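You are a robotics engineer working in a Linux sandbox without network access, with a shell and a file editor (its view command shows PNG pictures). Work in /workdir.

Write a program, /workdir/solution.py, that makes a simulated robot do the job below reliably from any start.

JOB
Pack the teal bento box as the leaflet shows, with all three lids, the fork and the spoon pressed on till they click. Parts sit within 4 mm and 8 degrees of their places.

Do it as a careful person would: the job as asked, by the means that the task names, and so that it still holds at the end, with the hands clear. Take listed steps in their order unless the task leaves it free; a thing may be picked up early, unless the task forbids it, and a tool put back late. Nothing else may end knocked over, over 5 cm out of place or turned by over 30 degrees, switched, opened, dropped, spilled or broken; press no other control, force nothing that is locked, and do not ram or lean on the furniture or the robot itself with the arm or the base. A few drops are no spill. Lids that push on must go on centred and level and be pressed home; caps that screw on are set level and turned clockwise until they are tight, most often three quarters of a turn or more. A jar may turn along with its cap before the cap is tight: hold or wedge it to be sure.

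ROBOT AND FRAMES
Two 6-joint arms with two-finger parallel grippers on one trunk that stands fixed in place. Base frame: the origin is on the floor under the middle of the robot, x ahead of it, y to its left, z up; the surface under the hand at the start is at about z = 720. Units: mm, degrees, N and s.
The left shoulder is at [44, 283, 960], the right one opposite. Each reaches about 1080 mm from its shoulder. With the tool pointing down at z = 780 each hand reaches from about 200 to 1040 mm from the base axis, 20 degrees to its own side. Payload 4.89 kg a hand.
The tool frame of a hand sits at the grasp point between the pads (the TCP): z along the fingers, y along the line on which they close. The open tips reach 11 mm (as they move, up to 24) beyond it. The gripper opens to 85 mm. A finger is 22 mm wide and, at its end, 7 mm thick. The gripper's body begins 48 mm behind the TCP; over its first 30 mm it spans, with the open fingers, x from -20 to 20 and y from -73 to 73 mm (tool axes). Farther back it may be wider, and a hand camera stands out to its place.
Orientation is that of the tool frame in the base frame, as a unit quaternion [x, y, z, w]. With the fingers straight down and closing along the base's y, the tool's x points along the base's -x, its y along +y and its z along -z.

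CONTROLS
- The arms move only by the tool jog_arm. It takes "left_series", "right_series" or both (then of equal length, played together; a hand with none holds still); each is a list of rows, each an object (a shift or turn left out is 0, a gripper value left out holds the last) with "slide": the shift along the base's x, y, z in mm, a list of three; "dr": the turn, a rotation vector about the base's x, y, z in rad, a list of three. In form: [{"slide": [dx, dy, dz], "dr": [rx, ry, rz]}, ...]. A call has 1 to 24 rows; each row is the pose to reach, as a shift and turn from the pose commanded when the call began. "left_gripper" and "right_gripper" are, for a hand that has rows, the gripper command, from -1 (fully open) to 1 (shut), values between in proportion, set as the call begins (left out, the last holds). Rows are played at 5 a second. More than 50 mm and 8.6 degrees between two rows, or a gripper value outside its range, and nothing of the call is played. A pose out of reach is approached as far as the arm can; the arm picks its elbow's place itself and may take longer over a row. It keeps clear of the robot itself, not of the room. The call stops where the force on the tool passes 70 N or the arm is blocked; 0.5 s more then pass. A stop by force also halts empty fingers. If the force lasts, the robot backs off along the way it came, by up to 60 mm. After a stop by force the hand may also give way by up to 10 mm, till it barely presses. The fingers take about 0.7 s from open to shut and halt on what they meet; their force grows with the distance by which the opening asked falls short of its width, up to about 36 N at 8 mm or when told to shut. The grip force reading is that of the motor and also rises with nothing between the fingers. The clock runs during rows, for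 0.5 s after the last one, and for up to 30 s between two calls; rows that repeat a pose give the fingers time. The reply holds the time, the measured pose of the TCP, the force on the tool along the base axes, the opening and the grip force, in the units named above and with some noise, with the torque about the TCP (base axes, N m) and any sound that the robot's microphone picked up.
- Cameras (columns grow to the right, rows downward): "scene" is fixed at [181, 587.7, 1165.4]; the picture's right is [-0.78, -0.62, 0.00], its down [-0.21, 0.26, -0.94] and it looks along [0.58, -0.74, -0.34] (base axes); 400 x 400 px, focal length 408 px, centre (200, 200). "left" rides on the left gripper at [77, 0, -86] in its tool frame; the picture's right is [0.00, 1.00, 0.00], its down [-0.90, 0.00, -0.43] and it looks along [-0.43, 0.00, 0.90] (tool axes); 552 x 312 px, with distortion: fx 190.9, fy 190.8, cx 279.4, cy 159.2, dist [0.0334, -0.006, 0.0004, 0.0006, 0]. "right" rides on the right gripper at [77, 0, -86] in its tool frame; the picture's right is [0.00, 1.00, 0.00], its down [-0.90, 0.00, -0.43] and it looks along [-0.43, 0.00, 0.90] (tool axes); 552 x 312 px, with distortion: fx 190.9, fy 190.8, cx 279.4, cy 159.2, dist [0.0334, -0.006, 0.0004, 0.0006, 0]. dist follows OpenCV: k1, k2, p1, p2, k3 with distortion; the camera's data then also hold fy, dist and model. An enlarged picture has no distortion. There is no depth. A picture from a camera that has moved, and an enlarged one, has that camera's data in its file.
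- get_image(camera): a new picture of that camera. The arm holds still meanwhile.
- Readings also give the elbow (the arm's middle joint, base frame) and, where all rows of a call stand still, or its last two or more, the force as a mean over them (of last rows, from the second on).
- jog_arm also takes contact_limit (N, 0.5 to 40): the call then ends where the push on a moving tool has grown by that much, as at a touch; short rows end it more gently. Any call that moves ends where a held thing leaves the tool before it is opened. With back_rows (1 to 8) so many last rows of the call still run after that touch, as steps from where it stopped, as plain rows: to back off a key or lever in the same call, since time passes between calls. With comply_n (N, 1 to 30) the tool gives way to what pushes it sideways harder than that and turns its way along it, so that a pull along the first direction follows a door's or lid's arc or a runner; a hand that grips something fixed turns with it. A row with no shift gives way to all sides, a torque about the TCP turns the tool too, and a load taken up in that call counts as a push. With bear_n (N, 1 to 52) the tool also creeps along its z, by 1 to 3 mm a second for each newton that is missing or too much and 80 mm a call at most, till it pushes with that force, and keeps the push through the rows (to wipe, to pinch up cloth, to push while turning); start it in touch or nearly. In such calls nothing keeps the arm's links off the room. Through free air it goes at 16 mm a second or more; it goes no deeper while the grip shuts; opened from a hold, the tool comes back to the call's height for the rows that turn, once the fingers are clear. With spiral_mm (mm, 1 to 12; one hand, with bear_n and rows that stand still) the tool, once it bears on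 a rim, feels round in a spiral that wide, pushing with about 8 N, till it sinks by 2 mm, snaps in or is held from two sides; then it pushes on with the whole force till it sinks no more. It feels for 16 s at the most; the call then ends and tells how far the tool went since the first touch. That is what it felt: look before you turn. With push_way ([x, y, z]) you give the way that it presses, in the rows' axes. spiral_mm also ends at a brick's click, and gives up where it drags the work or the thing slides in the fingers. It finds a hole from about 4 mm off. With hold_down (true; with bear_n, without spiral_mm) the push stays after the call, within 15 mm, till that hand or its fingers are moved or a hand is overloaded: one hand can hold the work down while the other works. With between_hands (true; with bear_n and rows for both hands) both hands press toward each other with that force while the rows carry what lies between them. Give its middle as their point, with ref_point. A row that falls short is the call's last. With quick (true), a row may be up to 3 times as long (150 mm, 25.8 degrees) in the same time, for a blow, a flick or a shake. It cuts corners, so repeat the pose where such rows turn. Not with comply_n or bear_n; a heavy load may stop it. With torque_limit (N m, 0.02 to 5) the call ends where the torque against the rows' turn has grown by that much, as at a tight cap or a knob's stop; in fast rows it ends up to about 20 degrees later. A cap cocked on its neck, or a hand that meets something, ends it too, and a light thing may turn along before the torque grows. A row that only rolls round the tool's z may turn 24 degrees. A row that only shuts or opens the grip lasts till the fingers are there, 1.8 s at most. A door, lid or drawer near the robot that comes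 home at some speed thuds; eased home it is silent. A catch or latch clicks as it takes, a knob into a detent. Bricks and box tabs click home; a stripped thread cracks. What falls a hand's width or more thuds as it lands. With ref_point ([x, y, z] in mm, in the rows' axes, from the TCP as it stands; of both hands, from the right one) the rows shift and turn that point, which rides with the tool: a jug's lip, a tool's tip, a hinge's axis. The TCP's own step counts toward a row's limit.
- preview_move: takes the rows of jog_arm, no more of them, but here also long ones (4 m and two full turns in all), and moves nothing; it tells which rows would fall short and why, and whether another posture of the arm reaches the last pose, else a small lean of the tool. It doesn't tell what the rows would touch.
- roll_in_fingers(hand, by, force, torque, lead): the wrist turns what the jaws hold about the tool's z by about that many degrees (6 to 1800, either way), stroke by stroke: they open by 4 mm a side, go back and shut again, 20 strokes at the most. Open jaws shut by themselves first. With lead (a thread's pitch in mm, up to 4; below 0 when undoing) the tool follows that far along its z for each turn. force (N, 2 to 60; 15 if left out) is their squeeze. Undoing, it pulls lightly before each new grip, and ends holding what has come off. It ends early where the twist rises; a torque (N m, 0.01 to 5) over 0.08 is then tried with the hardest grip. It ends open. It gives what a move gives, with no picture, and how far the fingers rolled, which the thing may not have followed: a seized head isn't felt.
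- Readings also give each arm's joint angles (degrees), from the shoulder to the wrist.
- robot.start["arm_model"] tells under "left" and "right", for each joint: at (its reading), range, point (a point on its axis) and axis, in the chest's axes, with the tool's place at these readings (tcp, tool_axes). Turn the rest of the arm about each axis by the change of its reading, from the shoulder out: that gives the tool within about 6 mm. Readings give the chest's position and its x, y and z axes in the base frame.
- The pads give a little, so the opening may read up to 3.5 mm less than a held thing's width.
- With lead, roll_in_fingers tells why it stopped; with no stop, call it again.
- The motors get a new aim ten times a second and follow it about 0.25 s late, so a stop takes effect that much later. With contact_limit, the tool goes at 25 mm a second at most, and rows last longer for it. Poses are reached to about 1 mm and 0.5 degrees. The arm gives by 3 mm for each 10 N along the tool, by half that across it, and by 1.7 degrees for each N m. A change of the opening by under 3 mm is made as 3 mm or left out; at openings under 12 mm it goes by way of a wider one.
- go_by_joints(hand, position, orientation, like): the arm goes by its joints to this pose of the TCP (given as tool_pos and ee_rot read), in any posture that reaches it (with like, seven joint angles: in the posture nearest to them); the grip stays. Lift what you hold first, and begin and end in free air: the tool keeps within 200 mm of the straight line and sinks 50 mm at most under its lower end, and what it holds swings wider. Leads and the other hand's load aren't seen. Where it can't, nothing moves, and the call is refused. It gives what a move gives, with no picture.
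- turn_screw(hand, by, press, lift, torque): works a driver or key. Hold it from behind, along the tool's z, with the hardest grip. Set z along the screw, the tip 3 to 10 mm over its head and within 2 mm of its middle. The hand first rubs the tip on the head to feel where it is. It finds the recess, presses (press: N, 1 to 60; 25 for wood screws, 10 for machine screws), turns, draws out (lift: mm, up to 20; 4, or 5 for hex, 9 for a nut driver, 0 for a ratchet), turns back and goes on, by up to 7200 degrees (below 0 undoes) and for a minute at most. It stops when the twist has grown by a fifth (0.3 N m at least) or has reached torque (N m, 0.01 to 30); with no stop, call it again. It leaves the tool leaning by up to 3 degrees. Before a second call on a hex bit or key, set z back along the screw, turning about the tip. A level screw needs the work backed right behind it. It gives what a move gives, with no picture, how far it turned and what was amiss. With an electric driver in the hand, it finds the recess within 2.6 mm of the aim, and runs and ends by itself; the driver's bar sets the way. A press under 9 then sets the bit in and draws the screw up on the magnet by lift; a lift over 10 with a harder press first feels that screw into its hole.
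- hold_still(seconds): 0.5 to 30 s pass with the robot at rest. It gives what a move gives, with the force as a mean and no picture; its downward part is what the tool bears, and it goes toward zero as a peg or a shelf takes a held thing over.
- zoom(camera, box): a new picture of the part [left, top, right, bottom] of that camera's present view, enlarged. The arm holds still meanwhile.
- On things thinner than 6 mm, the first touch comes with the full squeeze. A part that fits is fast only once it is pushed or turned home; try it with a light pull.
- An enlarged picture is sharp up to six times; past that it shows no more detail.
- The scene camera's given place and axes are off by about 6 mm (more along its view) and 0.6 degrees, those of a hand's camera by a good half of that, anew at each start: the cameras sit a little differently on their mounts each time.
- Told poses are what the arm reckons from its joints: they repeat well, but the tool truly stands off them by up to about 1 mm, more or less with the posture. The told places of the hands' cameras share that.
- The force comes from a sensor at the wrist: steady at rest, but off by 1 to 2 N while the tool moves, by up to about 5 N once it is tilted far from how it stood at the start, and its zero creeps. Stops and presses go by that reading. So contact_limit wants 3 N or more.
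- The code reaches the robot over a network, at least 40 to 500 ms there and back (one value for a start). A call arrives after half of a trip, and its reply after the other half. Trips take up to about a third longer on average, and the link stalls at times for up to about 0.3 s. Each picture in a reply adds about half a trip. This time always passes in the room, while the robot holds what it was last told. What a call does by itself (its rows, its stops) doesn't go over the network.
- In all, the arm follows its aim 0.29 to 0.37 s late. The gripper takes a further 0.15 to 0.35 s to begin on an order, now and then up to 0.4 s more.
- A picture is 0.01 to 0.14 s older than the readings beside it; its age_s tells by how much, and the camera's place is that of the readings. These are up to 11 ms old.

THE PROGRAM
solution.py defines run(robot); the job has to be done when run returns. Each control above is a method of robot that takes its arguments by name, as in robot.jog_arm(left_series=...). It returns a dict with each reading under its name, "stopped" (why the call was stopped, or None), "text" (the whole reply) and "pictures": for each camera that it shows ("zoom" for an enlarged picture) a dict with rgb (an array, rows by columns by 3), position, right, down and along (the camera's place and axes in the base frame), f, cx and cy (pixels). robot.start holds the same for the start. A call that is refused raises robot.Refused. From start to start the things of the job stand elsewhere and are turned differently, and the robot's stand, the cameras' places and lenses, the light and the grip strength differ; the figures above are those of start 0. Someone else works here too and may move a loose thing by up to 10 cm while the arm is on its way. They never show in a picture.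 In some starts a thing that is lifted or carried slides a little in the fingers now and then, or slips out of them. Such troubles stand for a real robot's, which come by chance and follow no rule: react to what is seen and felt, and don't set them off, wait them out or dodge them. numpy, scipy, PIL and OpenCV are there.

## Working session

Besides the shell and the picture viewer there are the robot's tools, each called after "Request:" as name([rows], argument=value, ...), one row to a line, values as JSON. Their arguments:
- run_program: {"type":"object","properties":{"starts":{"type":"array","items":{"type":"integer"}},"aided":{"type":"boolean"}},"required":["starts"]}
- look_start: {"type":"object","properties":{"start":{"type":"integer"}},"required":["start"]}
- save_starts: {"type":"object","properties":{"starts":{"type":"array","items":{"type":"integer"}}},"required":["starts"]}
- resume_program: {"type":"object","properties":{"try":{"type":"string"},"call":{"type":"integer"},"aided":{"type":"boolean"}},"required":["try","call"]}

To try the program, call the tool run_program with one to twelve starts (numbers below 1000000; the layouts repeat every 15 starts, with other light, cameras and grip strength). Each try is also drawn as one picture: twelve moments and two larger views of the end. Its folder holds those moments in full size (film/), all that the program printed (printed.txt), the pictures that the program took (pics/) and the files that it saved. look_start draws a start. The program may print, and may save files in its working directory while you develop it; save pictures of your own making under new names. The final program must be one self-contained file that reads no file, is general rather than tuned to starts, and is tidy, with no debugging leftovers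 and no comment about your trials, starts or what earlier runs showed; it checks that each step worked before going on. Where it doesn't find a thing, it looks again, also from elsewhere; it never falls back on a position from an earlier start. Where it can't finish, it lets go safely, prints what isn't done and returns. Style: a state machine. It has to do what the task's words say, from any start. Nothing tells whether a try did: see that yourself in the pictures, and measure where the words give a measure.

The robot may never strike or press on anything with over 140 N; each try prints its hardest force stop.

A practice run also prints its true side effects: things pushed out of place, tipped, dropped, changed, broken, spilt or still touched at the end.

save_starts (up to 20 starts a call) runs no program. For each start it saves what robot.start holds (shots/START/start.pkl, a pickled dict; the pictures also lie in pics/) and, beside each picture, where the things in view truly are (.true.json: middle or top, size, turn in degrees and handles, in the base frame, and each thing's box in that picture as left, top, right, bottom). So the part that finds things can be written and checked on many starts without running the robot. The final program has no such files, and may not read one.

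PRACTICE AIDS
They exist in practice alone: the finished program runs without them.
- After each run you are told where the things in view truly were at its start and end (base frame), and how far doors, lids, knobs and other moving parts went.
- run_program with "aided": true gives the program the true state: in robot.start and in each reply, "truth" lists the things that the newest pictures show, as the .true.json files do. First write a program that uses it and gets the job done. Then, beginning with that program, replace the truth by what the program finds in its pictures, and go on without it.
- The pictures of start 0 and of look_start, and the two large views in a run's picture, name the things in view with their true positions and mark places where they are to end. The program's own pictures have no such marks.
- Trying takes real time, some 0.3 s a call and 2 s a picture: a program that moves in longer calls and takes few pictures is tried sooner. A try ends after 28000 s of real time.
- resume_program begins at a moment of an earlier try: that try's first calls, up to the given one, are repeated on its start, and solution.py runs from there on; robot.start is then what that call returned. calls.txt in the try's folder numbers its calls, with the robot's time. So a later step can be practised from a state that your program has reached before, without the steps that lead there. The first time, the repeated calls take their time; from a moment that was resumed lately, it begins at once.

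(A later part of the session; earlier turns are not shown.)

Request:
run_program(starts=[202,209,217,222,223,236,237,238,239,240,241,242], aided=true)

```text
start 202: the program ran to its end; ended at 2328 s after 1045 calls; force stops 0; side effects: none; picture: runs/030_start202/film.png
truly, at the start (base frame, mm): green box divider middle [917.0, 265.0, 747.0], turned -90.0 degrees; green box divider middle [917.0, 230.0, 747.0], turned -90.0 degrees; tofu spread pot middle [1007.0, 170.0, 743.0], turned 73.0 degrees; pepper spread pot middle [977.0, 65.0, 743.0], turned -90.0 degrees; green broccoli cup middle [877.0, 168.0, 747.0], turned 50.0 degrees; yellow carrot cup middle [899.0, 31.0, 747.0], turned -143.0 degrees; pinwheel wrap middle [746.0, 223.0, 742.0], turned -94.0 degrees; red food pick middle [698.0, 55.0, 735.0], turned 62.0 degrees; pinwheel wrap middle [786.0, 41.0, 742.0], turned -46.0 degrees; red food pick middle [692.0, -20.0, 735.0], turned -103.0 degrees; blue ice pack middle [740.0, -266.0, 738.0], turned -111.0 degrees; purple pot lid middle [782.0, 142.0, 734.0], turned -65.0 degrees; purple pot lid middle [681.0, -81.0, 731.0], turned 1.0 degrees; green bento lid middle [929.0, -410.0, 746.0], turned -90.0 degrees; orange lunch fork middle [797.0, -406.0, 741.0], turned -90.0 degrees; pink lunch spoon middle [737.0, -406.0, 741.0], turned -90.0 degrees
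truly, at the end (base frame, mm): green box divider middle [898.0, -93.0, 751.0], turned -90.0 degrees; green box divider middle [900.0, -166.0, 751.0], turned -90.0 degrees; tofu spread pot middle [863.0, -204.0, 747.0], turned 105.0 degrees; pepper spread pot middle [936.0, -205.0, 747.0], turned -172.0 degrees; green broccoli cup middle [862.0, -131.0, 751.0], turned 132.0 degrees; yellow carrot cup middle [935.0, -129.0, 751.0], turned -138.0 degrees; pinwheel wrap middle [935.0, -54.0, 746.0], turned -86.0 degrees; red food pick middle [861.0, -55.0, 755.0], turned 109.0 degrees; pinwheel wrap middle [861.0, -55.0, 746.0], turned -62.0 degrees; red food pick middle [935.0, -54.0, 755.0], turned -11.0 degrees; blue ice pack middle [948.0, -129.0, 791.0], turned -90.0 degrees; purple pot lid middle [863.0, -204.0, 760.0], turned 116.0 degrees; purple pot lid middle [936.0, -205.0, 760.0], turned 157.0 degrees; green bento lid middle [899.0, -130.0, 789.0], turned -90.0 degrees; orange lunch fork middle [867.0, -131.0, 791.0], turned -89.0 degrees; pink lunch spoon middle [835.0, -131.0, 791.0], turned -90.0 degrees
Trouble: injected: the held thing left the tool
Trouble: the other hand did not get hold of the divider
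Trouble: the other hand did not get hold of the divider
Trouble: the other hand did not get hold of the divider
Trouble: the other hand did not get hold of the divider
Trouble: the other hand did not get hold of the divider
Trouble: the other hand did not get hold of the divider
Trouble: the other hand did not get hold of the divider
Trouble: the other hand did not get hold of the divider
Trouble: the other hand did not get hold of the divider
Trouble: the fingers did not get hold of the pepper pot
Trouble: injected: the held thing left the tool
Trouble: injected: the held thing left the tool
Trouble: injected: the held thing left the tool
Trouble: injected: the held thing left the tool
Trouble: injected: the held thing left the tool
Trouble: the big lid did not enter its seat
Trouble: injected: the held thing left the tool
The box is packed.

start 209: the program ran to its end; ended at 1681 s after 818 calls; force stops 0; side effects: none; picture: runs/030_start209/film.png
truly, at the start (base frame, mm): green box divider middle [817.0, 415.0, 747.0], turned -90.0 degrees; green box divider middle [817.0, 380.0, 747.0], turned -90.0 degrees; tofu spread pot middle [939.0, 293.0, 739.0], turned -23.0 degrees; pepper spread pot middle [877.0, 215.0, 743.0], turned -90.0 degrees; green broccoli cup middle [797.0, 310.0, 747.0], turned -90.0 degrees; yellow carrot cup middle [797.0, 215.0, 747.0], turned -90.0 degrees; pinwheel wrap middle [717.0, 310.0, 742.0], turned -90.0 degrees; pinwheel wrap middle [704.0, 224.0, 742.0], turned -30.0 degrees; red food pick middle [565.0, 86.0, 726.0], turned -169.0 degrees; blue ice pack middle [604.0, -73.0, 738.0], turned -44.0 degrees; purple pot lid middle [650.0, 343.0, 734.0], turned -103.0 degrees; purple pot lid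 middle [615.0, 207.0, 734.0], turned 37.0 degrees; green bento lid middle [829.0, -260.0, 746.0], turned -90.0 degrees; orange lunch fork middle [697.0, -256.0, 741.0], turned -90.0 degrees; pink lunch spoon middle [637.0, -256.0, 741.0], turned -90.0 degrees; red pusher middle [692.0, 590.0, 763.0], turned -90.0 degrees
truly, at the end (base frame, mm): green box divider middle [798.0, 58.0, 751.0], turned -91.0 degrees; green box divider middle [798.0, -16.0, 751.0], turned 89.0 degrees; tofu spread pot middle [760.0, -54.0, 747.0], turned -83.0 degrees; pepper spread pot middle [836.0, -54.0, 747.0], turned 134.0 degrees; green broccoli cup middle [760.0, 21.0, 751.0], turned -43.0 degrees; yellow carrot cup middle [834.0, 20.0, 751.0], turned 37.0 degrees; pinwheel wrap middle [760.0, 96.0, 746.0], turned -154.0 degrees; pinwheel wrap middle [834.0, 95.0, 746.0], turned -72.0 degrees; red food pick middle [834.0, 94.0, 755.0], turned -140.0 degrees; blue ice pack middle [846.0, 20.0, 790.0], turned -90.0 degrees; purple pot lid middle [760.0, -54.0, 760.0], turned -160.0 degrees; purple pot lid middle [836.0, -54.0, 760.0], turned 78.0 degrees; green bento lid middle [798.0, 21.0, 788.0], turned -90.0 degrees; orange lunch fork middle [766.0, 20.0, 790.0], turned -90.0 degrees; pink lunch spoon middle [734.0, 20.0, 790.0], turned -90.0 degrees; black sign middle [618.0, -565.0, 762.0], turned -90.0 degrees
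Trouble: injected: the held thing left the tool
Trouble: injected: the held thing left the tool
Trouble: the pot lid did not enter its seat
Trouble: injected: the held thing left the tool
Trouble: stopped in row 8 (left hand): the held thing left the tool; the commanded pose is now the measured one
Trouble: injected: the held thing left the tool
Trouble: injected: the held thing left the tool
Trouble: injected: the held thing left the tool
The box is packed.

start 217: the program ran to its end; ended at 1675 s after 732 calls; force stops 0; side effects: none; picture: runs/030_start217/film.png
truly, at the start (base frame, mm): green box divider middle [917.0, 265.0, 747.0], turned -90.0 degrees; green box divider middle [917.0, 230.0, 747.0], turned -90.0 degrees; tofu spread pot middle [1007.0, 170.0, 743.0], turned 73.0 degrees; pepper spread pot middle [977.0, 65.0, 743.0], turned -90.0 degrees; green broccoli cup middle [877.0, 168.0, 747.0], turned 50.0 degrees; yellow carrot cup middle [899.0, 31.0, 747.0], turned -143.0 degrees; pinwheel wrap middle [746.0, 223.0, 742.0], turned -94.0 degrees; red food pick middle [698.0, 54.0, 735.0], turned 62.0 degrees; pinwheel wrap middle [786.0, 41.0, 742.0], turned -46.0 degrees; red food pick middle [692.0, -20.0, 735.0], turned -103.0 degrees; blue ice pack middle [740.0, -266.0, 738.0], turned -111.0 degrees; purple pot lid middle [782.0, 142.0, 734.0], turned -65.0 degrees; purple pot lid middle [681.0, -81.0, 731.0], turned 1.0 degrees; green bento lid middle [929.0, -410.0, 746.0], turned -90.0 degrees; orange lunch fork middle [797.0, -406.0, 741.0], turned -90.0 degrees; pink lunch spoon middle [737.0, -406.0, 741.0], turned -90.0 degrees
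truly, at the end (base frame, mm): green box divider middle [898.0, -93.0, 751.0], turned -90.0 degrees; green box divider middle [898.0, -167.0, 751.0], turned -90.0 degrees; tofu spread pot middle [862.0, -205.0, 747.0], turned 125.0 degrees; pepper spread pot middle [936.0, -206.0, 747.0], turned 137.0 degrees; green broccoli cup middle [860.0, -129.0, 751.0], turned 144.0 degrees; yellow carrot cup middle [935.0, -129.0, 751.0], turned -131.0 degrees; pinwheel wrap middle [935.0, -56.0, 746.0], turned -81.0 degrees; red food pick middle [935.0, -56.0, 755.0], turned 73.0 degrees; pinwheel wrap middle [861.0, -55.0, 746.0], turned -123.0 degrees; red food pick middle [861.0, -55.0, 755.0], turned 107.0 degrees; blue ice pack middle [947.0, -130.0, 791.0], turned -90.0 degrees; purple pot lid middle [862.0, -205.0, 760.0], turned 103.0 degrees; purple pot lid middle [936.0, -206.0, 761.0], turned 95.0 degrees; green bento lid middle [898.0, -130.0, 789.0], turned -90.0 degrees; orange lunch fork middle [866.0, -131.0, 791.0], turned -91.0 degrees; pink lunch spoon middle [834.0, -131.0, 791.0], turned -90.0 degrees
Trouble: injected: the held thing left the tool
Trouble: injected: the held thing left the tool
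Trouble: injected: the held thing left the tool
Trouble: injected: the held thing left the tool
Trouble: injected: the held thing left the tool
The box is packed.

start 222: the program ran to its end; ended at 2173 s after 970 calls; force stops 0; side effects: none; picture: runs/030_start222/film.png
truly, at the start (base frame, mm): green box divider middle [817.0, 365.0, 747.0], turned -90.0 degrees; green box divider middle [817.0, 330.0, 747.0], turned -90.0 degrees; tofu spread pot middle [910.0, 241.0, 743.0], turned 163.0 degrees; pepper spread pot middle [877.0, 165.0, 743.0], turned -90.0 degrees; green broccoli cup middle [837.0, 266.0, 747.0], turned -8.0 degrees; yellow carrot cup middle [728.0, 152.0, 747.0], turned -179.0 degrees; pinwheel wrap middle [708.0, 274.0, 742.0], turned 127.0 degrees; red food pick middle [782.0, 190.0, 735.0], turned 89.0 degrees; pinwheel wrap middle [598.0, 24.0, 742.0], turned 26.0 degrees; red food pick middle [696.0, -130.0, 735.0], turned -179.0 degrees; blue ice pack middle [605.0, -126.0, 738.0], turned 82.0 degrees; purple pot lid middle [666.0, 371.0, 734.0], turned 32.0 degrees; purple pot lid middle [590.0, 135.0, 734.0], turned 24.0 degrees; green bento lid middle [829.0, -310.0, 746.0], turned -90.0 degrees; orange lunch fork middle [697.0, -306.0, 741.0], turned -90.0 degrees; pink lunch spoon middle [637.0, -306.0, 741.0], turned -90.0 degrees
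truly, at the end (base frame, mm): green box divider middle [800.0, -69.0, 751.0], turned -90.0 degrees; green box divider middle [799.0, 6.0, 751.0], turned -90.0 degrees; tofu spread pot middle [762.0, -106.0, 747.0], turned -90.0 degrees; pepper spread pot middle [837.0, -107.0, 747.0], turned -128.0 degrees; green broccoli cup middle [761.0, -32.0, 751.0], turned -59.0 degrees; yellow carrot cup middle [835.0, -31.0, 751.0], turned 100.0 degrees; pinwheel wrap middle [836.0, 44.0, 746.0], turned 72.0 degrees; red food pick middle [836.0, 44.0, 755.0], turned 75.0 degrees; pinwheel wrap middle [762.0, 44.0, 746.0], turned -21.0 degrees; red food pick middle [762.0, 44.0, 755.0], turned 47.0 degrees; blue ice pack middle [848.0, -31.0, 790.0], turned 90.0 degrees; purple pot lid middle [837.0, -107.0, 760.0], turned 8.0 degrees; purple pot lid middle [762.0, -106.0, 760.0], turned 129.0 degrees; green bento lid middle [799.0, -31.0, 788.0], turned -90.0 degrees; orange lunch fork middle [767.0, -33.0, 790.0], turned -90.0 degrees; pink lunch spoon middle [735.0, -33.0, 790.0], turned -90.0 degrees
Trouble: injected: the held thing left the tool
Trouble: injected: the held thing left the tool
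Trouble: stopped in row 4 (left hand): the held thing left the tool; the commanded pose is now the measured one
Trouble: stopped in row 3 (right hand): the held thing left the tool; the commanded pose is now the measured one
Trouble: stopped in row 17 (right hand): the held thing left the tool; the commanded pose is now the measured one
Trouble: injected: the held thing left the tool
Trouble: injected: the held thing left the tool
Trouble: the pot lid did not enter its seat
Trouble: injected: the held thing left the tool
Trouble: injected: the held thing left the tool
Trouble: injected: the held thing left the tool
The box is packed.

start 223: the program ran to its end; ended at 2046 s after 936 calls; force stops 0; side effects: none; picture: runs/030_start223/film.png
truly, at the start (base frame, mm): green box divider middle [817.0, 265.0, 747.0], turned -90.0 degrees; green box divider middle [817.0, 230.0, 747.0], turned -90.0 degrees; tofu spread pot middle [931.0, 179.0, 740.0], turned -85.0 degrees; pepper spread pot middle [909.0, 61.0, 743.0], turned -84.0 degrees; green broccoli cup middle [797.0, 160.0, 747.0], turned -90.0 degrees; yellow carrot cup middle [619.0, 29.0, 747.0], turned -144.0 degrees; pinwheel wrap middle [723.0, 190.0, 742.0], turned -79.0 degrees; red food pick middle [821.0, 55.0, 735.0], turned -38.0 degrees; pinwheel wrap middle [703.0, 252.0, 742.0], turned 103.0 degrees; red food pick middle [584.0, 178.0, 726.0], turned -1.0 degrees; blue ice pack middle [636.0, -212.0, 738.0], turned -46.0 degrees; purple pot lid middle [645.0, 175.0, 734.0], turned 107.0 degrees; purple pot lid middle [717.0, 43.0, 734.0], turned 162.0 degrees; green bento lid middle [822.0, -467.0, 746.0], turned 83.0 degrees; orange lunch fork middle [697.0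, -406.0, 741.0], turned -90.0 degrees; pink lunch spoon middle [637.0, -406.0, 741.0], turned -90.0 degrees
truly, at the end (base frame, mm): green box divider middle [797.0, -167.0, 751.0], turned -90.0 degrees; green box divider middle [797.0, -93.0, 751.0], turned -90.0 degrees; tofu spread pot middle [761.0, -205.0, 747.0], turned -62.0 degrees; pepper spread pot middle [835.0, -205.0, 747.0], turned -25.0 degrees; green broccoli cup middle [629.0, 27.0, 747.0], turned -34.0 degrees; yellow carrot cup middle [833.0, -130.0, 751.0], turned -36.0 degrees; pinwheel wrap middle [832.0, -55.0, 746.0], turned -94.0 degrees; red food pick middle [821.0, 55.0, 735.0], turned -38.0 degrees; pinwheel wrap middle [741.0, -67.0, 750.0], turned -68.0 degrees; red food pick middle [584.0, 178.0, 726.0], turned -1.0 degrees; blue ice pack middle [636.0, -212.0, 738.0], turned -46.0 degrees; purple pot lid middle [761.0, -205.0, 760.0], turned -153.0 degrees; purple pot lid middle [835.0, -205.0, 760.0], turned -126.0 degrees; green bento lid middle [822.0, -467.0, 746.0], turned 83.0 degrees; orange lunch fork middle [697.0, -406.0, 741.0], turned -90.0 degrees; pink lunch spoon middle [637.0, -406.0, 741.0], turned -90.0 degrees
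Trouble: injected: the held thing left the tool
Trouble: injected: the held thing left the tool
Trouble: stopped in row 5 (left hand): the held thing left the tool; the commanded pose is now the measured one
Trouble: injected: the held thing left the tool
Trouble: injected: the held thing left the tool
Trouble: stopped in row 10 (right hand): the held thing left the tool; the commanded pose is now the measured one
Trouble: injected: the held thing left the tool
Trouble: injected: the held thing left the tool
Not done: broccoli cup, front wrap, back wrap's pick, front wrap's pick, big lid, ice pack, fork, spoon

start 236: the program ran to its end; ended at 1776 s after 897 calls; force stops 0; side effects: none; picture: runs/030_start236/film.png
truly, at the start (base frame, mm): green box divider middle [917.0, 315.0, 747.0], turned -90.0 degrees; green box divider middle [917.0, 280.0, 747.0], turned -90.0 degrees; tofu spread pot middle [1004.0, 158.0, 743.0], turned 121.0 degrees; pepper spread pot middle [886.0, 100.0, 743.0], turned 19.0 degrees; green broccoli cup middle [909.0, 228.0, 747.0], turned 92.0 degrees; yellow carrot cup middle [738.0, 244.0, 747.0], turned -11.0 degrees; pinwheel wrap middle [811.0, 173.0, 742.0], turned 2.0 degrees; red food pick middle [774.0, 302.0, 735.0], turned -114.0 degrees; pinwheel wrap middle [678.0, -38.0, 738.0], turned 98.0 degrees; red food pick middle [836.0, -220.0, 735.0], turned -162.0 degrees; blue ice pack middle [723.0, -140.0, 738.0], turned 17.0 degrees; purple pot lid middle [737.0, 165.0, 734.0], turned 90.0 degrees; purple pot lid middle [747.0, 36.0, 734.0], turned -61.0 degrees; green bento lid middle [929.0, -360.0, 746.0], turned -90.0 degrees; orange lunch fork middle [797.0, -356.0, 741.0], turned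 -90.0 degrees; pink lunch spoon middle [737.0, -356.0, 741.0], turned -90.0 degrees
truly, at the end (base frame, mm): green box divider middle [897.0, -117.0, 751.0], turned -90.0 degrees; green box divider middle [897.0, -42.0, 751.0], turned -90.0 degrees; tofu spread pot middle [862.0, -155.0, 747.0], turned 35.0 degrees; pepper spread pot middle [936.0, -154.0, 747.0], turned 16.0 degrees; green broccoli cup middle [860.0, -80.0, 751.0], turned 38.0 degrees; yellow carrot cup middle [935.0, -79.0, 751.0], turned 4.0 degrees; pinwheel wrap middle [933.0, -5.0, 746.0], turned -15.0 degrees; red food pick middle [933.0, -5.0, 755.0], turned 67.0 degrees; pinwheel wrap middle [860.0, -6.0, 746.0], turned 142.0 degrees; blue ice pack middle [947.0, -80.0, 791.0], turned 90.0 degrees; purple pot lid middle [936.0, -154.0, 760.0], turned 72.0 degrees; purple pot lid middle [862.0, -155.0, 760.0], turned 21.0 degrees; green bento lid middle [898.0, -80.0, 789.0], turned -90.0 degrees; orange lunch fork middle [866.0, -81.0, 791.0], turned -90.0 degrees; pink lunch spoon middle [834.0, -81.0, 791.0], turned -90.0 degrees
Trouble: injected: the held thing left the tool
Trouble: injected: the held thing left the tool
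Trouble: injected: the held thing left the tool
Trouble: the pot lid did not enter its seat
Trouble: injected: the held thing left the tool
Trouble: injected: the held thing left the tool
Trouble: injected: the held thing left the tool
Trouble: injected: the held thing left the tool
The box is packed.

start 237: the program ran to its end; ended at 1684 s after 768 calls; force stops 0; side effects: none; picture: runs/030_start237/film.png
truly, at the start (base frame, mm): green box divider middle [817.0, 365.0, 747.0], turned -90.0 degrees; green box divider middle [817.0, 330.0, 747.0], turned -90.0 degrees; tofu spread pot middle [910.0, 241.0, 743.0], turned 163.0 degrees; pepper spread pot middle [877.0, 165.0, 743.0], turned -90.0 degrees; green broccoli cup middle [837.0, 266.0, 747.0], turned -8.0 degrees; yellow carrot cup middle [728.0, 152.0, 747.0], turned -179.0 degrees; pinwheel wrap middle [708.0, 274.0, 742.0], turned 127.0 degrees; red food pick middle [782.0, 190.0, 735.0], turned 89.0 degrees; pinwheel wrap middle [598.0, 24.0, 742.0], turned 26.0 degrees; red food pick middle [696.0, -130.0, 735.0], turned -179.0 degrees; blue ice pack middle [605.0, -126.0, 738.0], turned 82.0 degrees; purple pot lid middle [666.0, 371.0, 734.0], turned 32.0 degrees; purple pot lid middle [590.0, 135.0, 734.0], turned 24.0 degrees; green bento lid middle [829.0, -310.0, 746.0], turned -90.0 degrees; orange lunch fork middle [697.0, -306.0, 741.0], turned -90.0 degrees; pink lunch spoon middle [637.0, -306.0, 741.0], turned -90.0 degrees
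truly, at the end (base frame, mm): green box divider middle [798.0, -67.0, 751.0], turned -90.0 degrees; green box divider middle [798.0, 7.0, 751.0], turned -90.0 degrees; tofu spread pot middle [761.0, -105.0, 747.0], turned 160.0 degrees; pepper spread pot middle [836.0, -104.0, 747.0], turned -134.0 degrees; green broccoli cup middle [760.0, -29.0, 751.0], turned 45.0 degrees; yellow carrot cup middle [834.0, -30.0, 751.0], turned 105.0 degrees; pinwheel wrap middle [760.0, 45.0, 746.0], turned -176.0 degrees; red food pick middle [834.0, 46.0, 755.0], turned -44.0 degrees; pinwheel wrap middle [835.0, 45.0, 746.0], turned -13.0 degrees; red food pick middle [760.0, 45.0, 755.0], turned 106.0 degrees; blue ice pack middle [846.0, -29.0, 791.0], turned 90.0 degrees; purple pot lid middle [761.0, -105.0, 760.0], turned -23.0 degrees; purple pot lid middle [836.0, -104.0, 760.0], turned -154.0 degrees; green bento lid middle [797.0, -30.0, 789.0], turned -90.0 degrees; orange lunch fork middle [765.0, -31.0, 791.0], turned -90.0 degrees; pink lunch spoon middle [733.0, -31.0, 791.0], turned -90.0 degrees
Trouble: injected: the held thing left the tool
Trouble: injected: the held thing left the tool
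Trouble: injected: the held thing left the tool
Trouble: injected: the held thing left the tool
Trouble: injected: the held thing left the tool
Trouble: injected: the held thing left the tool
The box is packed.

start 238: the program ran to its end; ended at 2812 s after 1166 calls; force stops 0; side effects: none; picture: runs/030_start238/film.png
truly, at the start (base frame, mm): green box divider middle [817.0, 265.0, 747.0], turned -90.0 degrees; green box divider middle [817.0, 230.0, 747.0], turned -90.0 degrees; tofu spread pot middle [931.0, 179.0, 740.0], turned -85.0 degrees; pepper spread pot middle [909.0, 61.0, 743.0], turned -84.0 degrees; green broccoli cup middle [797.0, 160.0, 747.0], turned -90.0 degrees; yellow carrot cup middle [619.0, 29.0, 747.0], turned -144.0 degrees; pinwheel wrap middle [723.0, 190.0, 742.0], turned -79.0 degrees; red food pick middle [821.0, 55.0, 735.0], turned -38.0 degrees; pinwheel wrap middle [703.0, 252.0, 742.0], turned 103.0 degrees; red food pick middle [584.0, 178.0, 726.0], turned -1.0 degrees; blue ice pack middle [636.0, -212.0, 738.0], turned -46.0 degrees; purple pot lid middle [645.0, 175.0, 734.0], turned 107.0 degrees; purple pot lid middle [717.0, 43.0, 734.0], turned 162.0 degrees; green bento lid middle [822.0, -467.0, 746.0], turned 83.0 degrees; orange lunch fork middle [697.0, -406.0, 741.0], turned -90.0 degrees; pink lunch spoon middle [637.0, -406.0, 741.0], turned -90.0 degrees
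truly, at the end (base frame, mm): green box divider middle [800.0, -168.0, 751.0], turned -89.0 degrees; green box divider middle [798.0, -94.0, 751.0], turned 91.0 degrees; tofu spread pot middle [764.0, -207.0, 747.0], turned -28.0 degrees; pepper spread pot middle [838.0, -206.0, 747.0], turned -138.0 degrees; green broccoli cup middle [762.0, -132.0, 751.0], turned -135.0 degrees; yellow carrot cup middle [836.0, -132.0, 751.0], turned 139.0 degrees; pinwheel wrap middle [761.0, -56.0, 746.0], turned 35.0 degrees; red food pick middle [836.0, -56.0, 755.0], turned 107.0 degrees; pinwheel wrap middle [836.0, -55.0, 746.0], turned 69.0 degrees; red food pick middle [761.0, -56.0, 755.0], turned 76.0 degrees; blue ice pack middle [848.0, -130.0, 791.0], turned 90.0 degrees; purple pot lid middle [764.0, -207.0, 760.0], turned 114.0 degrees; purple pot lid middle [838.0, -206.0, 760.0], turned -19.0 degrees; green bento lid middle [799.0, -131.0, 789.0], turned -90.0 degrees; orange lunch fork middle [767.0, -132.0, 791.0], turned -90.0 degrees; pink lunch spoon middle [735.0, -133.0, 791.0], turned -90.0 degrees
Trouble: injected: the held thing left the tool
Trouble: injected: the held thing left the tool
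Trouble: injected: the held thing left the tool
Trouble: injected: the held thing left the tool
Trouble: injected: the held thing left the tool
Trouble: injected: the held thing left the tool
Trouble: injected: the held thing left the tool
Trouble: injected: the held thing left the tool
Trouble: injected: the held thing left the tool
Trouble: injected: the held thing left the tool
Trouble: injected: the held thing left the tool
Trouble: injected: the held thing left the tool
The box is packed.

start 239: the program ran to its end; ended at 944 s after 446 calls; force stops 0; side effects: none; picture: runs/030_start239/film.png
truly, at the start (base frame, mm): green box divider middle [817.0, 415.0, 747.0], turned -90.0 degrees; green box divider middle [817.0, 380.0, 747.0], turned -90.0 degrees; tofu spread pot middle [939.0, 293.0, 739.0], turned -23.0 degrees; pepper spread pot middle [877.0, 215.0, 743.0], turned -90.0 degrees; green broccoli cup middle [797.0, 310.0, 747.0], turned -90.0 degrees; yellow carrot cup middle [797.0, 215.0, 747.0], turned -90.0 degrees; pinwheel wrap middle [717.0, 310.0, 742.0], turned -90.0 degrees; pinwheel wrap middle [704.0, 224.0, 742.0], turned -30.0 degrees; red food pick middle [565.0, 86.0, 726.0], turned -169.0 degrees; blue ice pack middle [604.0, -73.0, 738.0], turned -44.0 degrees; purple pot lid middle [650.0, 343.0, 734.0], turned -103.0 degrees; purple pot lid middle [615.0, 207.0, 734.0], turned 37.0 degrees; green bento lid middle [829.0, -260.0, 746.0], turned -90.0 degrees; orange lunch fork middle [697.0, -256.0, 741.0], turned -90.0 degrees; pink lunch spoon middle [637.0, -256.0, 741.0], turned -90.0 degrees; white prep board middle [757.0, 20.0, 736.0], turned -90.0 degrees
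truly, at the end (base frame, mm): green box divider middle [819.0, 406.0, 740.0], turned -90.0 degrees; green box divider middle [797.0, -17.0, 751.0], turned -90.0 degrees; tofu spread pot middle [939.0, 293.0, 739.0], turned -23.0 degrees; pepper spread pot middle [877.0, 215.0, 743.0], turned -90.0 degrees; green broccoli cup middle [797.0, 310.0, 747.0], turned -90.0 degrees; yellow carrot cup middle [797.0, 215.0, 747.0], turned -90.0 degrees; pinwheel wrap middle [717.0, 310.0, 742.0], turned -90.0 degrees; red food pick middle [907.0, 40.0, 735.0], turned 165.0 degrees; pinwheel wrap middle [704.0, 224.0, 742.0], turned -31.0 degrees; red food pick middle [565.0, 86.0, 726.0], turned -169.0 degrees; blue ice pack middle [604.0, -73.0, 738.0], turned -44.0 degrees; purple pot lid middle [650.0, 343.0, 734.0], turned -103.0 degrees; purple pot lid middle [615.0, 207.0, 734.0], turned 37.0 degrees; green bento lid middle [829.0, -260.0, 746.0], turned -90.0 degrees; orange lunch fork middle [697.0, -256.0, 741.0], turned -90.0 degrees; pink lunch spoon middle [637.0, -256.0, 741.0], turned -90.0 degrees
Trouble: injected: the held thing left the tool
Trouble: injected: the held thing left the tool
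Not done: left divider, pepper pot, tofu pot, pepper pot's lid, tofu pot's lid, carrot cup, broccoli cup, back wrap, front wrap, back wrap's pick, front wrap's pick, big lid, ice pack, fork, spoon

start 240: the program ran to its end; ended at 1788 s after 881 calls; force stops 0; side effects: none; picture: runs/030_start240/film.png
truly, at the start (base frame, mm): green box divider middle [817.0, 215.0, 747.0], turned -90.0 degrees; green box divider middle [817.0, 180.0, 747.0], turned -90.0 degrees; tofu spread pot middle [937.0, 151.0, 739.0], turned 167.0 degrees; pepper spread pot middle [895.0, 61.0, 743.0], turned -179.0 degrees; green broccoli cup middle [699.0, 211.0, 747.0], turned -168.0 degrees; yellow carrot cup middle [817.0, -12.0, 747.0], turned -21.0 degrees; pinwheel wrap middle [652.0, 137.0, 742.0], turned 86.0 degrees; red food pick middle [606.0, -187.0, 735.0], turned 97.0 degrees; pinwheel wrap middle [631.0, 55.0, 742.0], turned 63.0 degrees; red food pick middle [699.0, 17.0, 735.0], turned 34.0 degrees; blue ice pack middle [664.0, -265.0, 738.0], turned -104.0 degrees; purple pot lid middle [795.0, 101.0, 734.0], turned -39.0 degrees; purple pot lid middle [622.0, -41.0, 734.0], turned -10.0 degrees; green bento lid middle [825.0, -448.0, 746.0], turned 83.0 degrees; orange lunch fork middle [697.0, -456.0, 741.0], turned -90.0 degrees; pink lunch spoon middle [637.0, -456.0, 741.0], turned -90.0 degrees
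truly, at the end (base frame, mm): green box divider middle [798.0, -216.0, 751.0], turned -90.0 degrees; green box divider middle [797.0, -142.0, 751.0], turned 90.0 degrees; tofu spread pot middle [762.0, -254.0, 747.0], turned 154.0 degrees; pepper spread pot middle [836.0, -254.0, 747.0], turned 118.0 degrees; green broccoli cup middle [760.0, -180.0, 751.0], turned -39.0 degrees; yellow carrot cup middle [834.0, -179.0, 751.0], turned -90.0 degrees; pinwheel wrap middle [759.0, -105.0, 746.0], turned 163.0 degrees; red food pick middle [759.0, -105.0, 755.0], turned 77.0 degrees; pinwheel wrap middle [834.0, -104.0, 746.0], turned 89.0 degrees; red food pick middle [833.0, -104.0, 755.0], turned -103.0 degrees; blue ice pack middle [846.0, -179.0, 791.0], turned -89.0 degrees; purple pot lid middle [762.0, -254.0, 760.0], turned -5.0 degrees; purple pot lid middle [836.0, -254.0, 760.0], turned 150.0 degrees; green bento lid middle [797.0, -179.0, 789.0], turned -90.0 degrees; orange lunch fork middle [765.0, -180.0, 791.0], turned -89.0 degrees; pink lunch spoon middle [733.0, -181.0, 791.0], turned -89.0 degrees
Trouble: injected: the held thing left the tool
Trouble: injected: the held thing left the tool
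Trouble: injected: the held thing left the tool
Trouble: the pot lid did not enter its seat
Trouble: injected: the held thing left the tool
Trouble: injected: the held thing left the tool
Trouble: injected: the held thing left the tool
Trouble: injected: the held thing left the tool
The box is packed.

start 241: the program ran to its end; ended at 2091 s after 1035 calls; force stops 0; side effects: none; picture: runs/030_start241/film.png
truly, at the start (base frame, mm): green box divider middle [867.0, 265.0, 747.0], turned -90.0 degrees; green box divider middle [867.0, 230.0, 747.0], turned -90.0 degrees; tofu spread pot middle [986.0, 177.0, 739.0], turned 94.0 degrees; pepper spread pot middle [936.0, 46.0, 743.0], turned 36.0 degrees; green broccoli cup middle [863.0, 158.0, 747.0], turned -81.0 degrees; yellow carrot cup middle [664.0, 218.0, 747.0], turned -14.0 degrees; pinwheel wrap middle [652.0, -99.0, 742.0], turned 2.0 degrees; red food pick middle [769.0, 103.0, 735.0], turned 91.0 degrees; pinwheel wrap middle [822.0, 83.0, 742.0], turned 77.0 degrees; red food pick middle [835.0, 37.0, 735.0], turned -84.0 degrees; blue ice pack middle [674.0, -224.0, 738.0], turned 32.0 degrees; purple pot lid middle [744.0, 191.0, 734.0], turned 78.0 degrees; purple pot lid middle [650.0, 43.0, 734.0], turned 167.0 degrees; green bento lid middle [901.0, -454.0, 746.0], turned -88.0 degrees; orange lunch fork middle [747.0, -406.0, 741.0], turned -90.0 degrees; pink lunch spoon middle [687.0, -406.0, 741.0], turned -90.0 degrees
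truly, at the end (base frame, mm): green box divider middle [849.0, -93.0, 751.0], turned -90.0 degrees; green box divider middle [848.0, -167.0, 751.0], turned -90.0 degrees; tofu spread pot middle [812.0, -205.0, 747.0], turned 126.0 degrees; pepper spread pot middle [887.0, -205.0, 747.0], turned -43.0 degrees; green broccoli cup middle [811.0, -129.0, 751.0], turned -126.0 degrees; yellow carrot cup middle [885.0, -129.0, 751.0], turned -130.0 degrees; pinwheel wrap middle [884.0, -55.0, 746.0], turned 35.0 degrees; red food pick middle [809.0, -54.0, 755.0], turned 110.0 degrees; pinwheel wrap middle [810.0, -54.0, 746.0], turned 78.0 degrees; red food pick middle [885.0, -55.0, 755.0], turned -155.0 degrees; blue ice pack middle [897.0, -130.0, 791.0], turned -90.0 degrees; purple pot lid middle [812.0, -205.0, 760.0], turned 102.0 degrees; purple pot lid middle [887.0, -205.0, 760.0], turned 53.0 degrees; green bento lid middle [848.0, -129.0, 789.0], turned -90.0 degrees; orange lunch fork middle [816.0, -130.0, 791.0], turned -90.0 degrees; pink lunch spoon middle [784.0, -131.0, 791.0], turned -90.0 degrees
Trouble: injected: the held thing left the tool
Trouble: injected: the held thing left the tool
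Trouble: injected: the held thing left the tool
Trouble: injected: the held thing left the tool
Trouble: injected: the held thing left the tool
Trouble: injected: the held thing left the tool
Trouble: injected: the held thing left the tool
Trouble: injected: the held thing left the tool
The box is packed.

start 242: the program ran to its end; ended at 2064 s after 1002 calls; force stops 0; side effects: none; picture: runs/030_start242/film.png
truly, at the start (base frame, mm): green box divider middle [817.0, 365.0, 747.0], turned -90.0 degrees; green box divider middle [817.0, 330.0, 747.0], turned -90.0 degrees; tofu spread pot middle [714.0, 245.0, 743.0], turned -101.0 degrees; pepper spread pot middle [909.0, 161.0, 743.0], turned -14.0 degrees; green broccoli cup middle [835.0, 238.0, 747.0], turned -147.0 degrees; yellow carrot cup middle [797.0, 165.0, 747.0], turned -90.0 degrees; pinwheel wrap middle [611.0, 295.0, 742.0], turned -12.0 degrees; red food pick middle [706.0, 318.0, 735.0], turned 95.0 degrees; pinwheel wrap middle [706.0, 128.0, 742.0], turned -155.0 degrees; red food pick middle [778.0, -164.0, 735.0], turned 107.0 degrees; blue ice pack middle [607.0, -122.0, 738.0], turned 71.0 degrees; purple pot lid middle [914.0, 252.0, 734.0], turned 177.0 degrees; purple pot lid middle [609.0, 108.0, 734.0], turned 92.0 degrees; green bento lid middle [848.0, -373.0, 746.0], turned 95.0 degrees; orange lunch fork middle [697.0, -306.0, 741.0], turned -90.0 degrees; pink lunch spoon middle [637.0, -306.0, 741.0], turned -90.0 degrees
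truly, at the end (base frame, mm): green box divider middle [799.0, 7.0, 751.0], turned -90.0 degrees; green box divider middle [798.0, -66.0, 751.0], turned 90.0 degrees; tofu spread pot middle [763.0, -104.0, 747.0], turned -150.0 degrees; pepper spread pot middle [837.0, -105.0, 747.0], turned -80.0 degrees; green broccoli cup middle [762.0, -29.0, 751.0], turned 176.0 degrees; yellow carrot cup middle [836.0, -30.0, 751.0], turned 107.0 degrees; pinwheel wrap middle [761.0, 45.0, 746.0], turned -41.0 degrees; red food pick middle [838.0, 45.0, 755.0], turned -164.0 degrees; pinwheel wrap middle [837.0, 45.0, 746.0], turned -169.0 degrees; blue ice pack middle [848.0, -30.0, 791.0], turned 90.0 degrees; purple pot lid middle [763.0, -104.0, 760.0], turned 111.0 degrees; purple pot lid middle [837.0, -105.0, 760.0], turned 56.0 degrees; green bento lid middle [799.0, -29.0, 789.0], turned -90.0 degrees; orange lunch fork middle [767.0, -30.0, 791.0], turned -90.0 degrees; pink lunch spoon middle [735.0, -30.0, 791.0], turned -90.0 degrees; black sign middle [618.0, -615.0, 762.0], turned -90.0 degrees
Trouble: injected: the held thing left the tool
Trouble: injected: the held thing left the tool
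Trouble: injected: the held thing left the tool
Trouble: injected: the held thing left the tool
Trouble: injected: the held thing left the tool
Trouble: injected: the held thing left the tool
Trouble: injected: the held thing left the tool
Trouble: injected: the held thing left the tool
Trouble: injected: the held thing left the tool
Trouble: injected: the held thing left the tool
The box is packed.
```

```bash
cd /workdir; cp -r src dev/src_030; grep -E "=====|!!|INJECT|PUSH|SLIDE|examined" runs/030_start239/log.txt | cut -c1-200 | tail -32; echo; grep -E "=====|!!|INJECT|PUSH|SLIDE|examined" runs/030_start223/log.txt | cut -c1-200 | tail -32
```

```text
  85   examined divider judge [817.2 379.3 746.3] lean 4 TRUE green box divider [817.0, 379.0, 747.0] 4 -90.0
  93 ===== right divider try 3 L cost 2.6   w 3 room 14.0 tilt 4 0 [817.2 379.3 746.3]
 110 ===== left divider try 1 L cost 2.5   w 3 room 14.0 tilt 1 0 [817.3 415.3 747.2]
 118   INJECT divider f 0.20 [816.9 414.6 807.4] box [ 19.2 394.2  78.4]
 119   !! Blocked('injected: the held thing left the tool')
 151   examined divider judge [816.5 389.4 739.6] lean 53 TRUE green box divider [816.0, 389.0, 740.0] 56 -90.0
 159   PUSH divider L cost inf way [ 0. 74.  0.] from [816.5 389.4 739.6] tilt 0
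 173   examined divider judge [816.4 392.1 739.2] lean 57 TRUE green box divider [816.0, 392.0, 739.0] 61 -90.0
 181   PUSH divider L cost inf way [ 0. 74.  0.] from [816.4 392.1 739.2] tilt 8
 195   examined divider judge [816.4 393.2 738.5] lean 59 TRUE green box divider [816.0, 393.0, 738.0] 62 -90.0
 203   PUSH divider L cost inf way [ 0. 67.  0.] from [816.4 393.2 738.5] tilt 25
 217   examined divider judge [816.5 393.3 738.6] lean 58 TRUE green box divider [816.0, 393.0, 738.0] 62 -90.0
 225   PUSH divider L cost inf way [16.3 60.8  0. ] from [816.5 393.3 738.6] tilt 14
 239   examined divider judge [816.7 393.4 738.8] lean 58 TRUE green box divider [816.0, 393.0, 738.0] 62 -90.0
 247   PUSH divider L cost 8.2 way [-16.3  60.9   0. ] from [816.7 393.4 738.8] tilt 14
 261   examined divider judge [816.7 393.3 738.1] lean 59 TRUE green box divider [816.0, 393.0, 738.0] 62 -90.0
 269   PUSH divider L cost inf way [16.3 60.8  0. ] from [816.7 393.3 738.1] tilt 25
 283   examined divider judge [816.6 393.2 738.4] lean 59 TRUE green box divider [816.0, 393.0, 738.0] 62 -90.0
 291   PUSH divider L cost inf way [19.2 71.5  0. ] from [816.6 393.2 738.4] tilt 25
 307   examined divider judge [816.7 393.2 738.9] lean 58 TRUE green box divider [816.0, 393.0, 738.0] 62 -90.0
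 315   PUSH divider L cost 7.0 way [ 0. 67.  0.] from [816.7 393.2 738.9] tilt 14
 329   examined divider judge [816.8 393.3 738.8] lean 59 TRUE green box divider [817.0, 393.0, 738.0] 62 -90.0
 337   PUSH divider L cost inf way [16.3 60.8  0. ] from [816.8 393.3 738.8] tilt 14
 351   examined divider judge [817.5 407.1 740.3] lean 51 TRUE green box divider [817.0, 407.0, 740.0] 55 -90.0
 359   PUSH divider L cost 14.0 way [63. -0.  0.] from [817.5 407.1 740.3] tilt 12
 373   examined divider judge [818.1 402.5 738. ] lean 59 TRUE green box divider [818.0, 402.0, 738.0] 62 -90.0
 381   PUSH divider L cost inf way [16.3 60.8  0. ] from [818.1 402.5 738. ] tilt 8
 395   examined divider judge [817.9 402.2 737.9] lean 59 TRUE green box divider [818.0, 402.0, 738.0] 62 -90.0
 403   PUSH divider L cost inf way [ 13.7 -51.2   0. ] from [817.9 402.2 737.9] tilt 8
 416   examined divider judge [818.2 402.8 738.2] lean 59 TRUE green box divider [818.0, 402.0, 738.0] 62 -90.0
 424   PUSH divider L cost 13.8 way [17.4 64.7  0. ] from [818.2 402.8 738.2] tilt 8
 438   examined divider judge [819.7 406.1 739.9] lean 54 TRUE green box divider [819.0, 406.0, 740.0] 57 -90.0

 430   INJECT carrot cup f 0.71 [785.5 -95.1 806. ] box [-11.   35.3  77. ]
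 431   !! Blocked('injected: the held thing left the tool')
 463   examined carrot cup judge [ 763.  -136.8  756.7] lean 90 TRUE yellow carrot cup [764.0, -138.0, 756.0] 82 29.0
 471   PUSH carrot cup L cost 2.6 way [21.6 12.6  0. ] from [ 763.  -136.8  756.7] tilt 8
 486   examined carrot cup judge [ 762.4 -135.8  753. ] lean 90 TRUE yellow carrot cup [764.0, -137.0, 756.0] 82 28.0
 494   PUSH carrot cup R cost 6.7 way [-6.5 24.1  0. ] from [ 762.4 -135.8  753. ] tilt 39
 507   examined carrot cup judge [ 762.8 -136.1  756.4] lean 83 TRUE yellow carrot cup [763.0, -136.0, 756.0] 82 26.0
 515 ===== carrot cup try 5 R cost 12.5 staged  w 47.5 room 1.3 tilt 1 8 [ 762.8 -136.1  756.4]
 532 ===== carrot cup try 6 L cost 14.7 staged  w 47.5 room 14.0 tilt 41 42 [638.7 121.1 753.9]
 548 ===== carrot cup try 7 R cost 5.3   w 47.5 room 14.0 tilt 3 0 [629.   25.8 747.2]
 552   !! Blocked('stopped in row 10 (right hand): the held thing left the tool; the commanded pose is now the measured one')
 582   examined carrot cup judge [695.6 -32.1 748.1] lean 0 TRUE yellow carrot cup [696.0, -32.0, 748.0] 5 18.0
 592 ===== carrot cup try 9 R cost 6.4   w 47.5 room 8.5 tilt 0 0 [695.6 -32.4 748.1]
 607 ===== broccoli cup try 1 L cost 5.6   w 47.5 room 14.0 tilt 3 0 [796.9 159.  746.5]
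 615   INJECT broccoli cup f 0.61 [773.8 -14.6 807. ] box [-22.5 115.8  78. ]
 616   !! Blocked('injected: the held thing left the tool')
 646   examined broccoli cup judge [769.4 -60.9 756.6] lean 125 TRUE green broccoli cup [770.0, -61.0, 756.0] 126 53.0
 655 ===== broccoli cup try 3 L cost 8.7 staged  w 47.5 room 3.1 tilt 3 32 [769.3 -60.9 756.6]
 670 ===== broccoli cup try 4 L cost 14.6 staged  w 47.5 room 14.0 tilt 40 42 [626.9  29.7 752. ]
 685 ===== broccoli cup try 5 R cost 5.6   w 47.5 room 14.0 tilt 0 0 [628.5  25.6 747. ]
 699 ===== back wrap try 1 R cost 4.5   w 42 room 14.0 tilt 8 8 [721.4 188.8 740.3]
 718 ===== front wrap try 1 L cost 3.9   w 42 room 14.0 tilt 1 0 [704.4 251.5 738. ]
 727   INJECT wrap f 0.78 [752.2 -17.  802.9] box [-44.1 113.4  73.9]
 728   !! Blocked('injected: the held thing left the tool')
 757   examined wrap judge [757.2 -71.2 749.5] lean 0 TRUE pinwheel wrap [757.0, -71.0, 750.0] 180 -72.0
 766 ===== front wrap try 3 L cost 6.0 staged  w 47.5 room 3.5 tilt 1 0 [ 759.  -130.6  751.2]
 785   PUSH wrap L cost inf way [-24.1   6.5   0. ] from [757.  -71.1 749.5] tilt 12
 799   examined wrap judge [740.9 -67.  749.7] lean 0 TRUE pinwheel wrap [741.0, -67.0, 750.0] 180 -68.0
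 836   examined wrap judge [741.1 -67.  749.7] lean 0 TRUE pinwheel wrap [741.0, -67.0, 750.0] 180 -68.0
 864   examined wrap judge [741.  -66.9 749.7] lean 0 TRUE pinwheel wrap [741.0, -67.0, 750.0] 180 -68.0
 892   examined wrap judge [741.  -66.9 749.7] lean 0 TRUE pinwheel wrap [741.0, -67.0, 750.0] 180 -68.0
 918   examined wrap judge [741.  -67.  749.7] lean 0 TRUE pinwheel wrap [741.0, -67.0, 750.0] 180 -68.0
```

```bash
cd /workdir && n=$(grep -m1 -n "other hand did not" runs/030_start202/log.txt | cut -d: -f1); sed -n "$((n-22)),$((n+22))p" runs/030_start202/log.txt | cut -c1-210
```

```text
 115      l {'contact_limit': 8} [ 875.  -166.6  778.2] F [-0.2  2.3  0.4] w 2.8 22.7 stopped in row 23 : 
 115 release
 116      l {} [ 875.  -166.6  778.3] F [-0.5  2.3 -0.3] w 20.8 0.0 
 117      l {} [ 875.1 -166.   823.2] F [-0.1  1.8 -0.4] w 20.8 0.0 
 117   left at [-0.3 -0.2  1.9] rot [-0.1 -0.1  0.1]
 117 check
 121      fit#48 measure [40, 41] m 100 100 99 99 100 *100 sh 0.69 [ 896.4 -166.6  732.6] lean 0.0 d [ 0.4  0.1 -1.9] rot [ 0.1  0.1 -0.1]
 121   judged divider [ 0.1 -0.   0.1] True -> choose
 121 ===== left divider try 1 L cost 15.9  PASS w3 w 36 room 14.0 tilt 44 44 [901.8  59.8 756. ]
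 121 sight
 125      fit#52 measure [42, 43] m 50 52 98 *98 43 53 sh 0.97 [906.   74.  745.4] lean 51.2 d [-0.8  0.9  0.5] rot [-0.7 -0.1 -0.1]
 125 grasp
 127      l {'contact_limit': 6} [915.8  74.3 772.4] F [1.1 1.1 1.1] w 54.8 0.0 
 128      l {} [915.9  74.4 772.5] F [0.9 1.6 1.6] w 35.5 22.2 
 128 carry
 130      fit#57 measure_held [44] m 66 66 *99 48 99 99 99 sh 0.61 [749.2  13.6 823.5] lean 46.1 d [-0.9  0.4 -0.5] rot [ 0.2 -0.2 -0.3]
 130 hand_over
 133      r {} [740.1 -40.1 854.8] F [ 0.5 -0.7  1.7] w 19.5 0.1 
 134      r {'contact_limit': 6} [739.5 -18.4 833. ] F [-0.1 -1.2  1.5] w 19.5 0.1 
 135      r {} [739.6 -18.8 833.1] F [ 0.8 -2.1  1.3] w 5.2 25.3 
 136      r {} [739.6 -18.7 833.2] F [-0.1 -0.7  1.9] w 14.0 0.0 
 137      r {} [739.6 -18.7 833.2] F [-0.1 -0.7  2.1] w 18.8 0.1 
 139   !! Blocked('the other hand did not get hold of the divider')
 139 recover
 141   -> carry divider
 141 carry
 143      fit#62 measure_held [45] m *94 94 98 85 100 100 100 sh 0.61 [750.1  12.7 823.2] lean 45.9 d [-0.  -0.3 -0.4] rot [-0. -0. -0.]
 143 hand_over
 146      r {} [740.9 -39.2 855.1] F [-0.5 -1.2  2. ] w 18.8 0.0 
 147      r {'contact_limit': 6} [740.8 -17.8 833.3] F [ 0.  -0.9  1.6] w 18.8 0.0 
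 148      r {} [740.8 -18.  833.3] F [ 0.1 -1.7  1.8] w 5.2 25.1 
 149      r {} [740.8 -17.9 833.3] F [-0.1 -0.8  1.9] w 14.0 0.0 
 150      r {} [740.8 -17.9 833.3] F [-0.2 -0.3  2. ] w 18.8 0.1 
 152   !! Blocked('the other hand did not get hold of the divider')
 152 recover
 154   -> carry divider
 154 carry
 156      fit#71 measure_held [46] m 93 94 *100 92 100 100 100 sh 0.60 [749.8  12.6 823.5] lean 45.8 d [ 0.   0.1 -0.1] rot [ 0.1 -0.3 -0.3]
 156 hand_over
 159      r {} [739.7 -39.5 854.8] F [-0.1 -1.5  1.7] w 18.8 0.1 
 160      r {'contact_limit': 6} [740.4 -18.4 833. ] F [ 0.6 -0.8  1.5] w 18.8 0.0 
 161      r {} [740.5 -18.6 833.1] F [ 1.  -1.8  2.5] w 5.2 24.6 
 162      r {} [740.5 -18.5 833.2] F [ 0.  -0.5  2.4] w 14.0 0.0 
 163      r {} [740.5 -18.5 833.1] F [-0.1 -0.4  2.6] w 18.8 0.1 
 165   !! Blocked('the other hand did not get hold of the divider')
```

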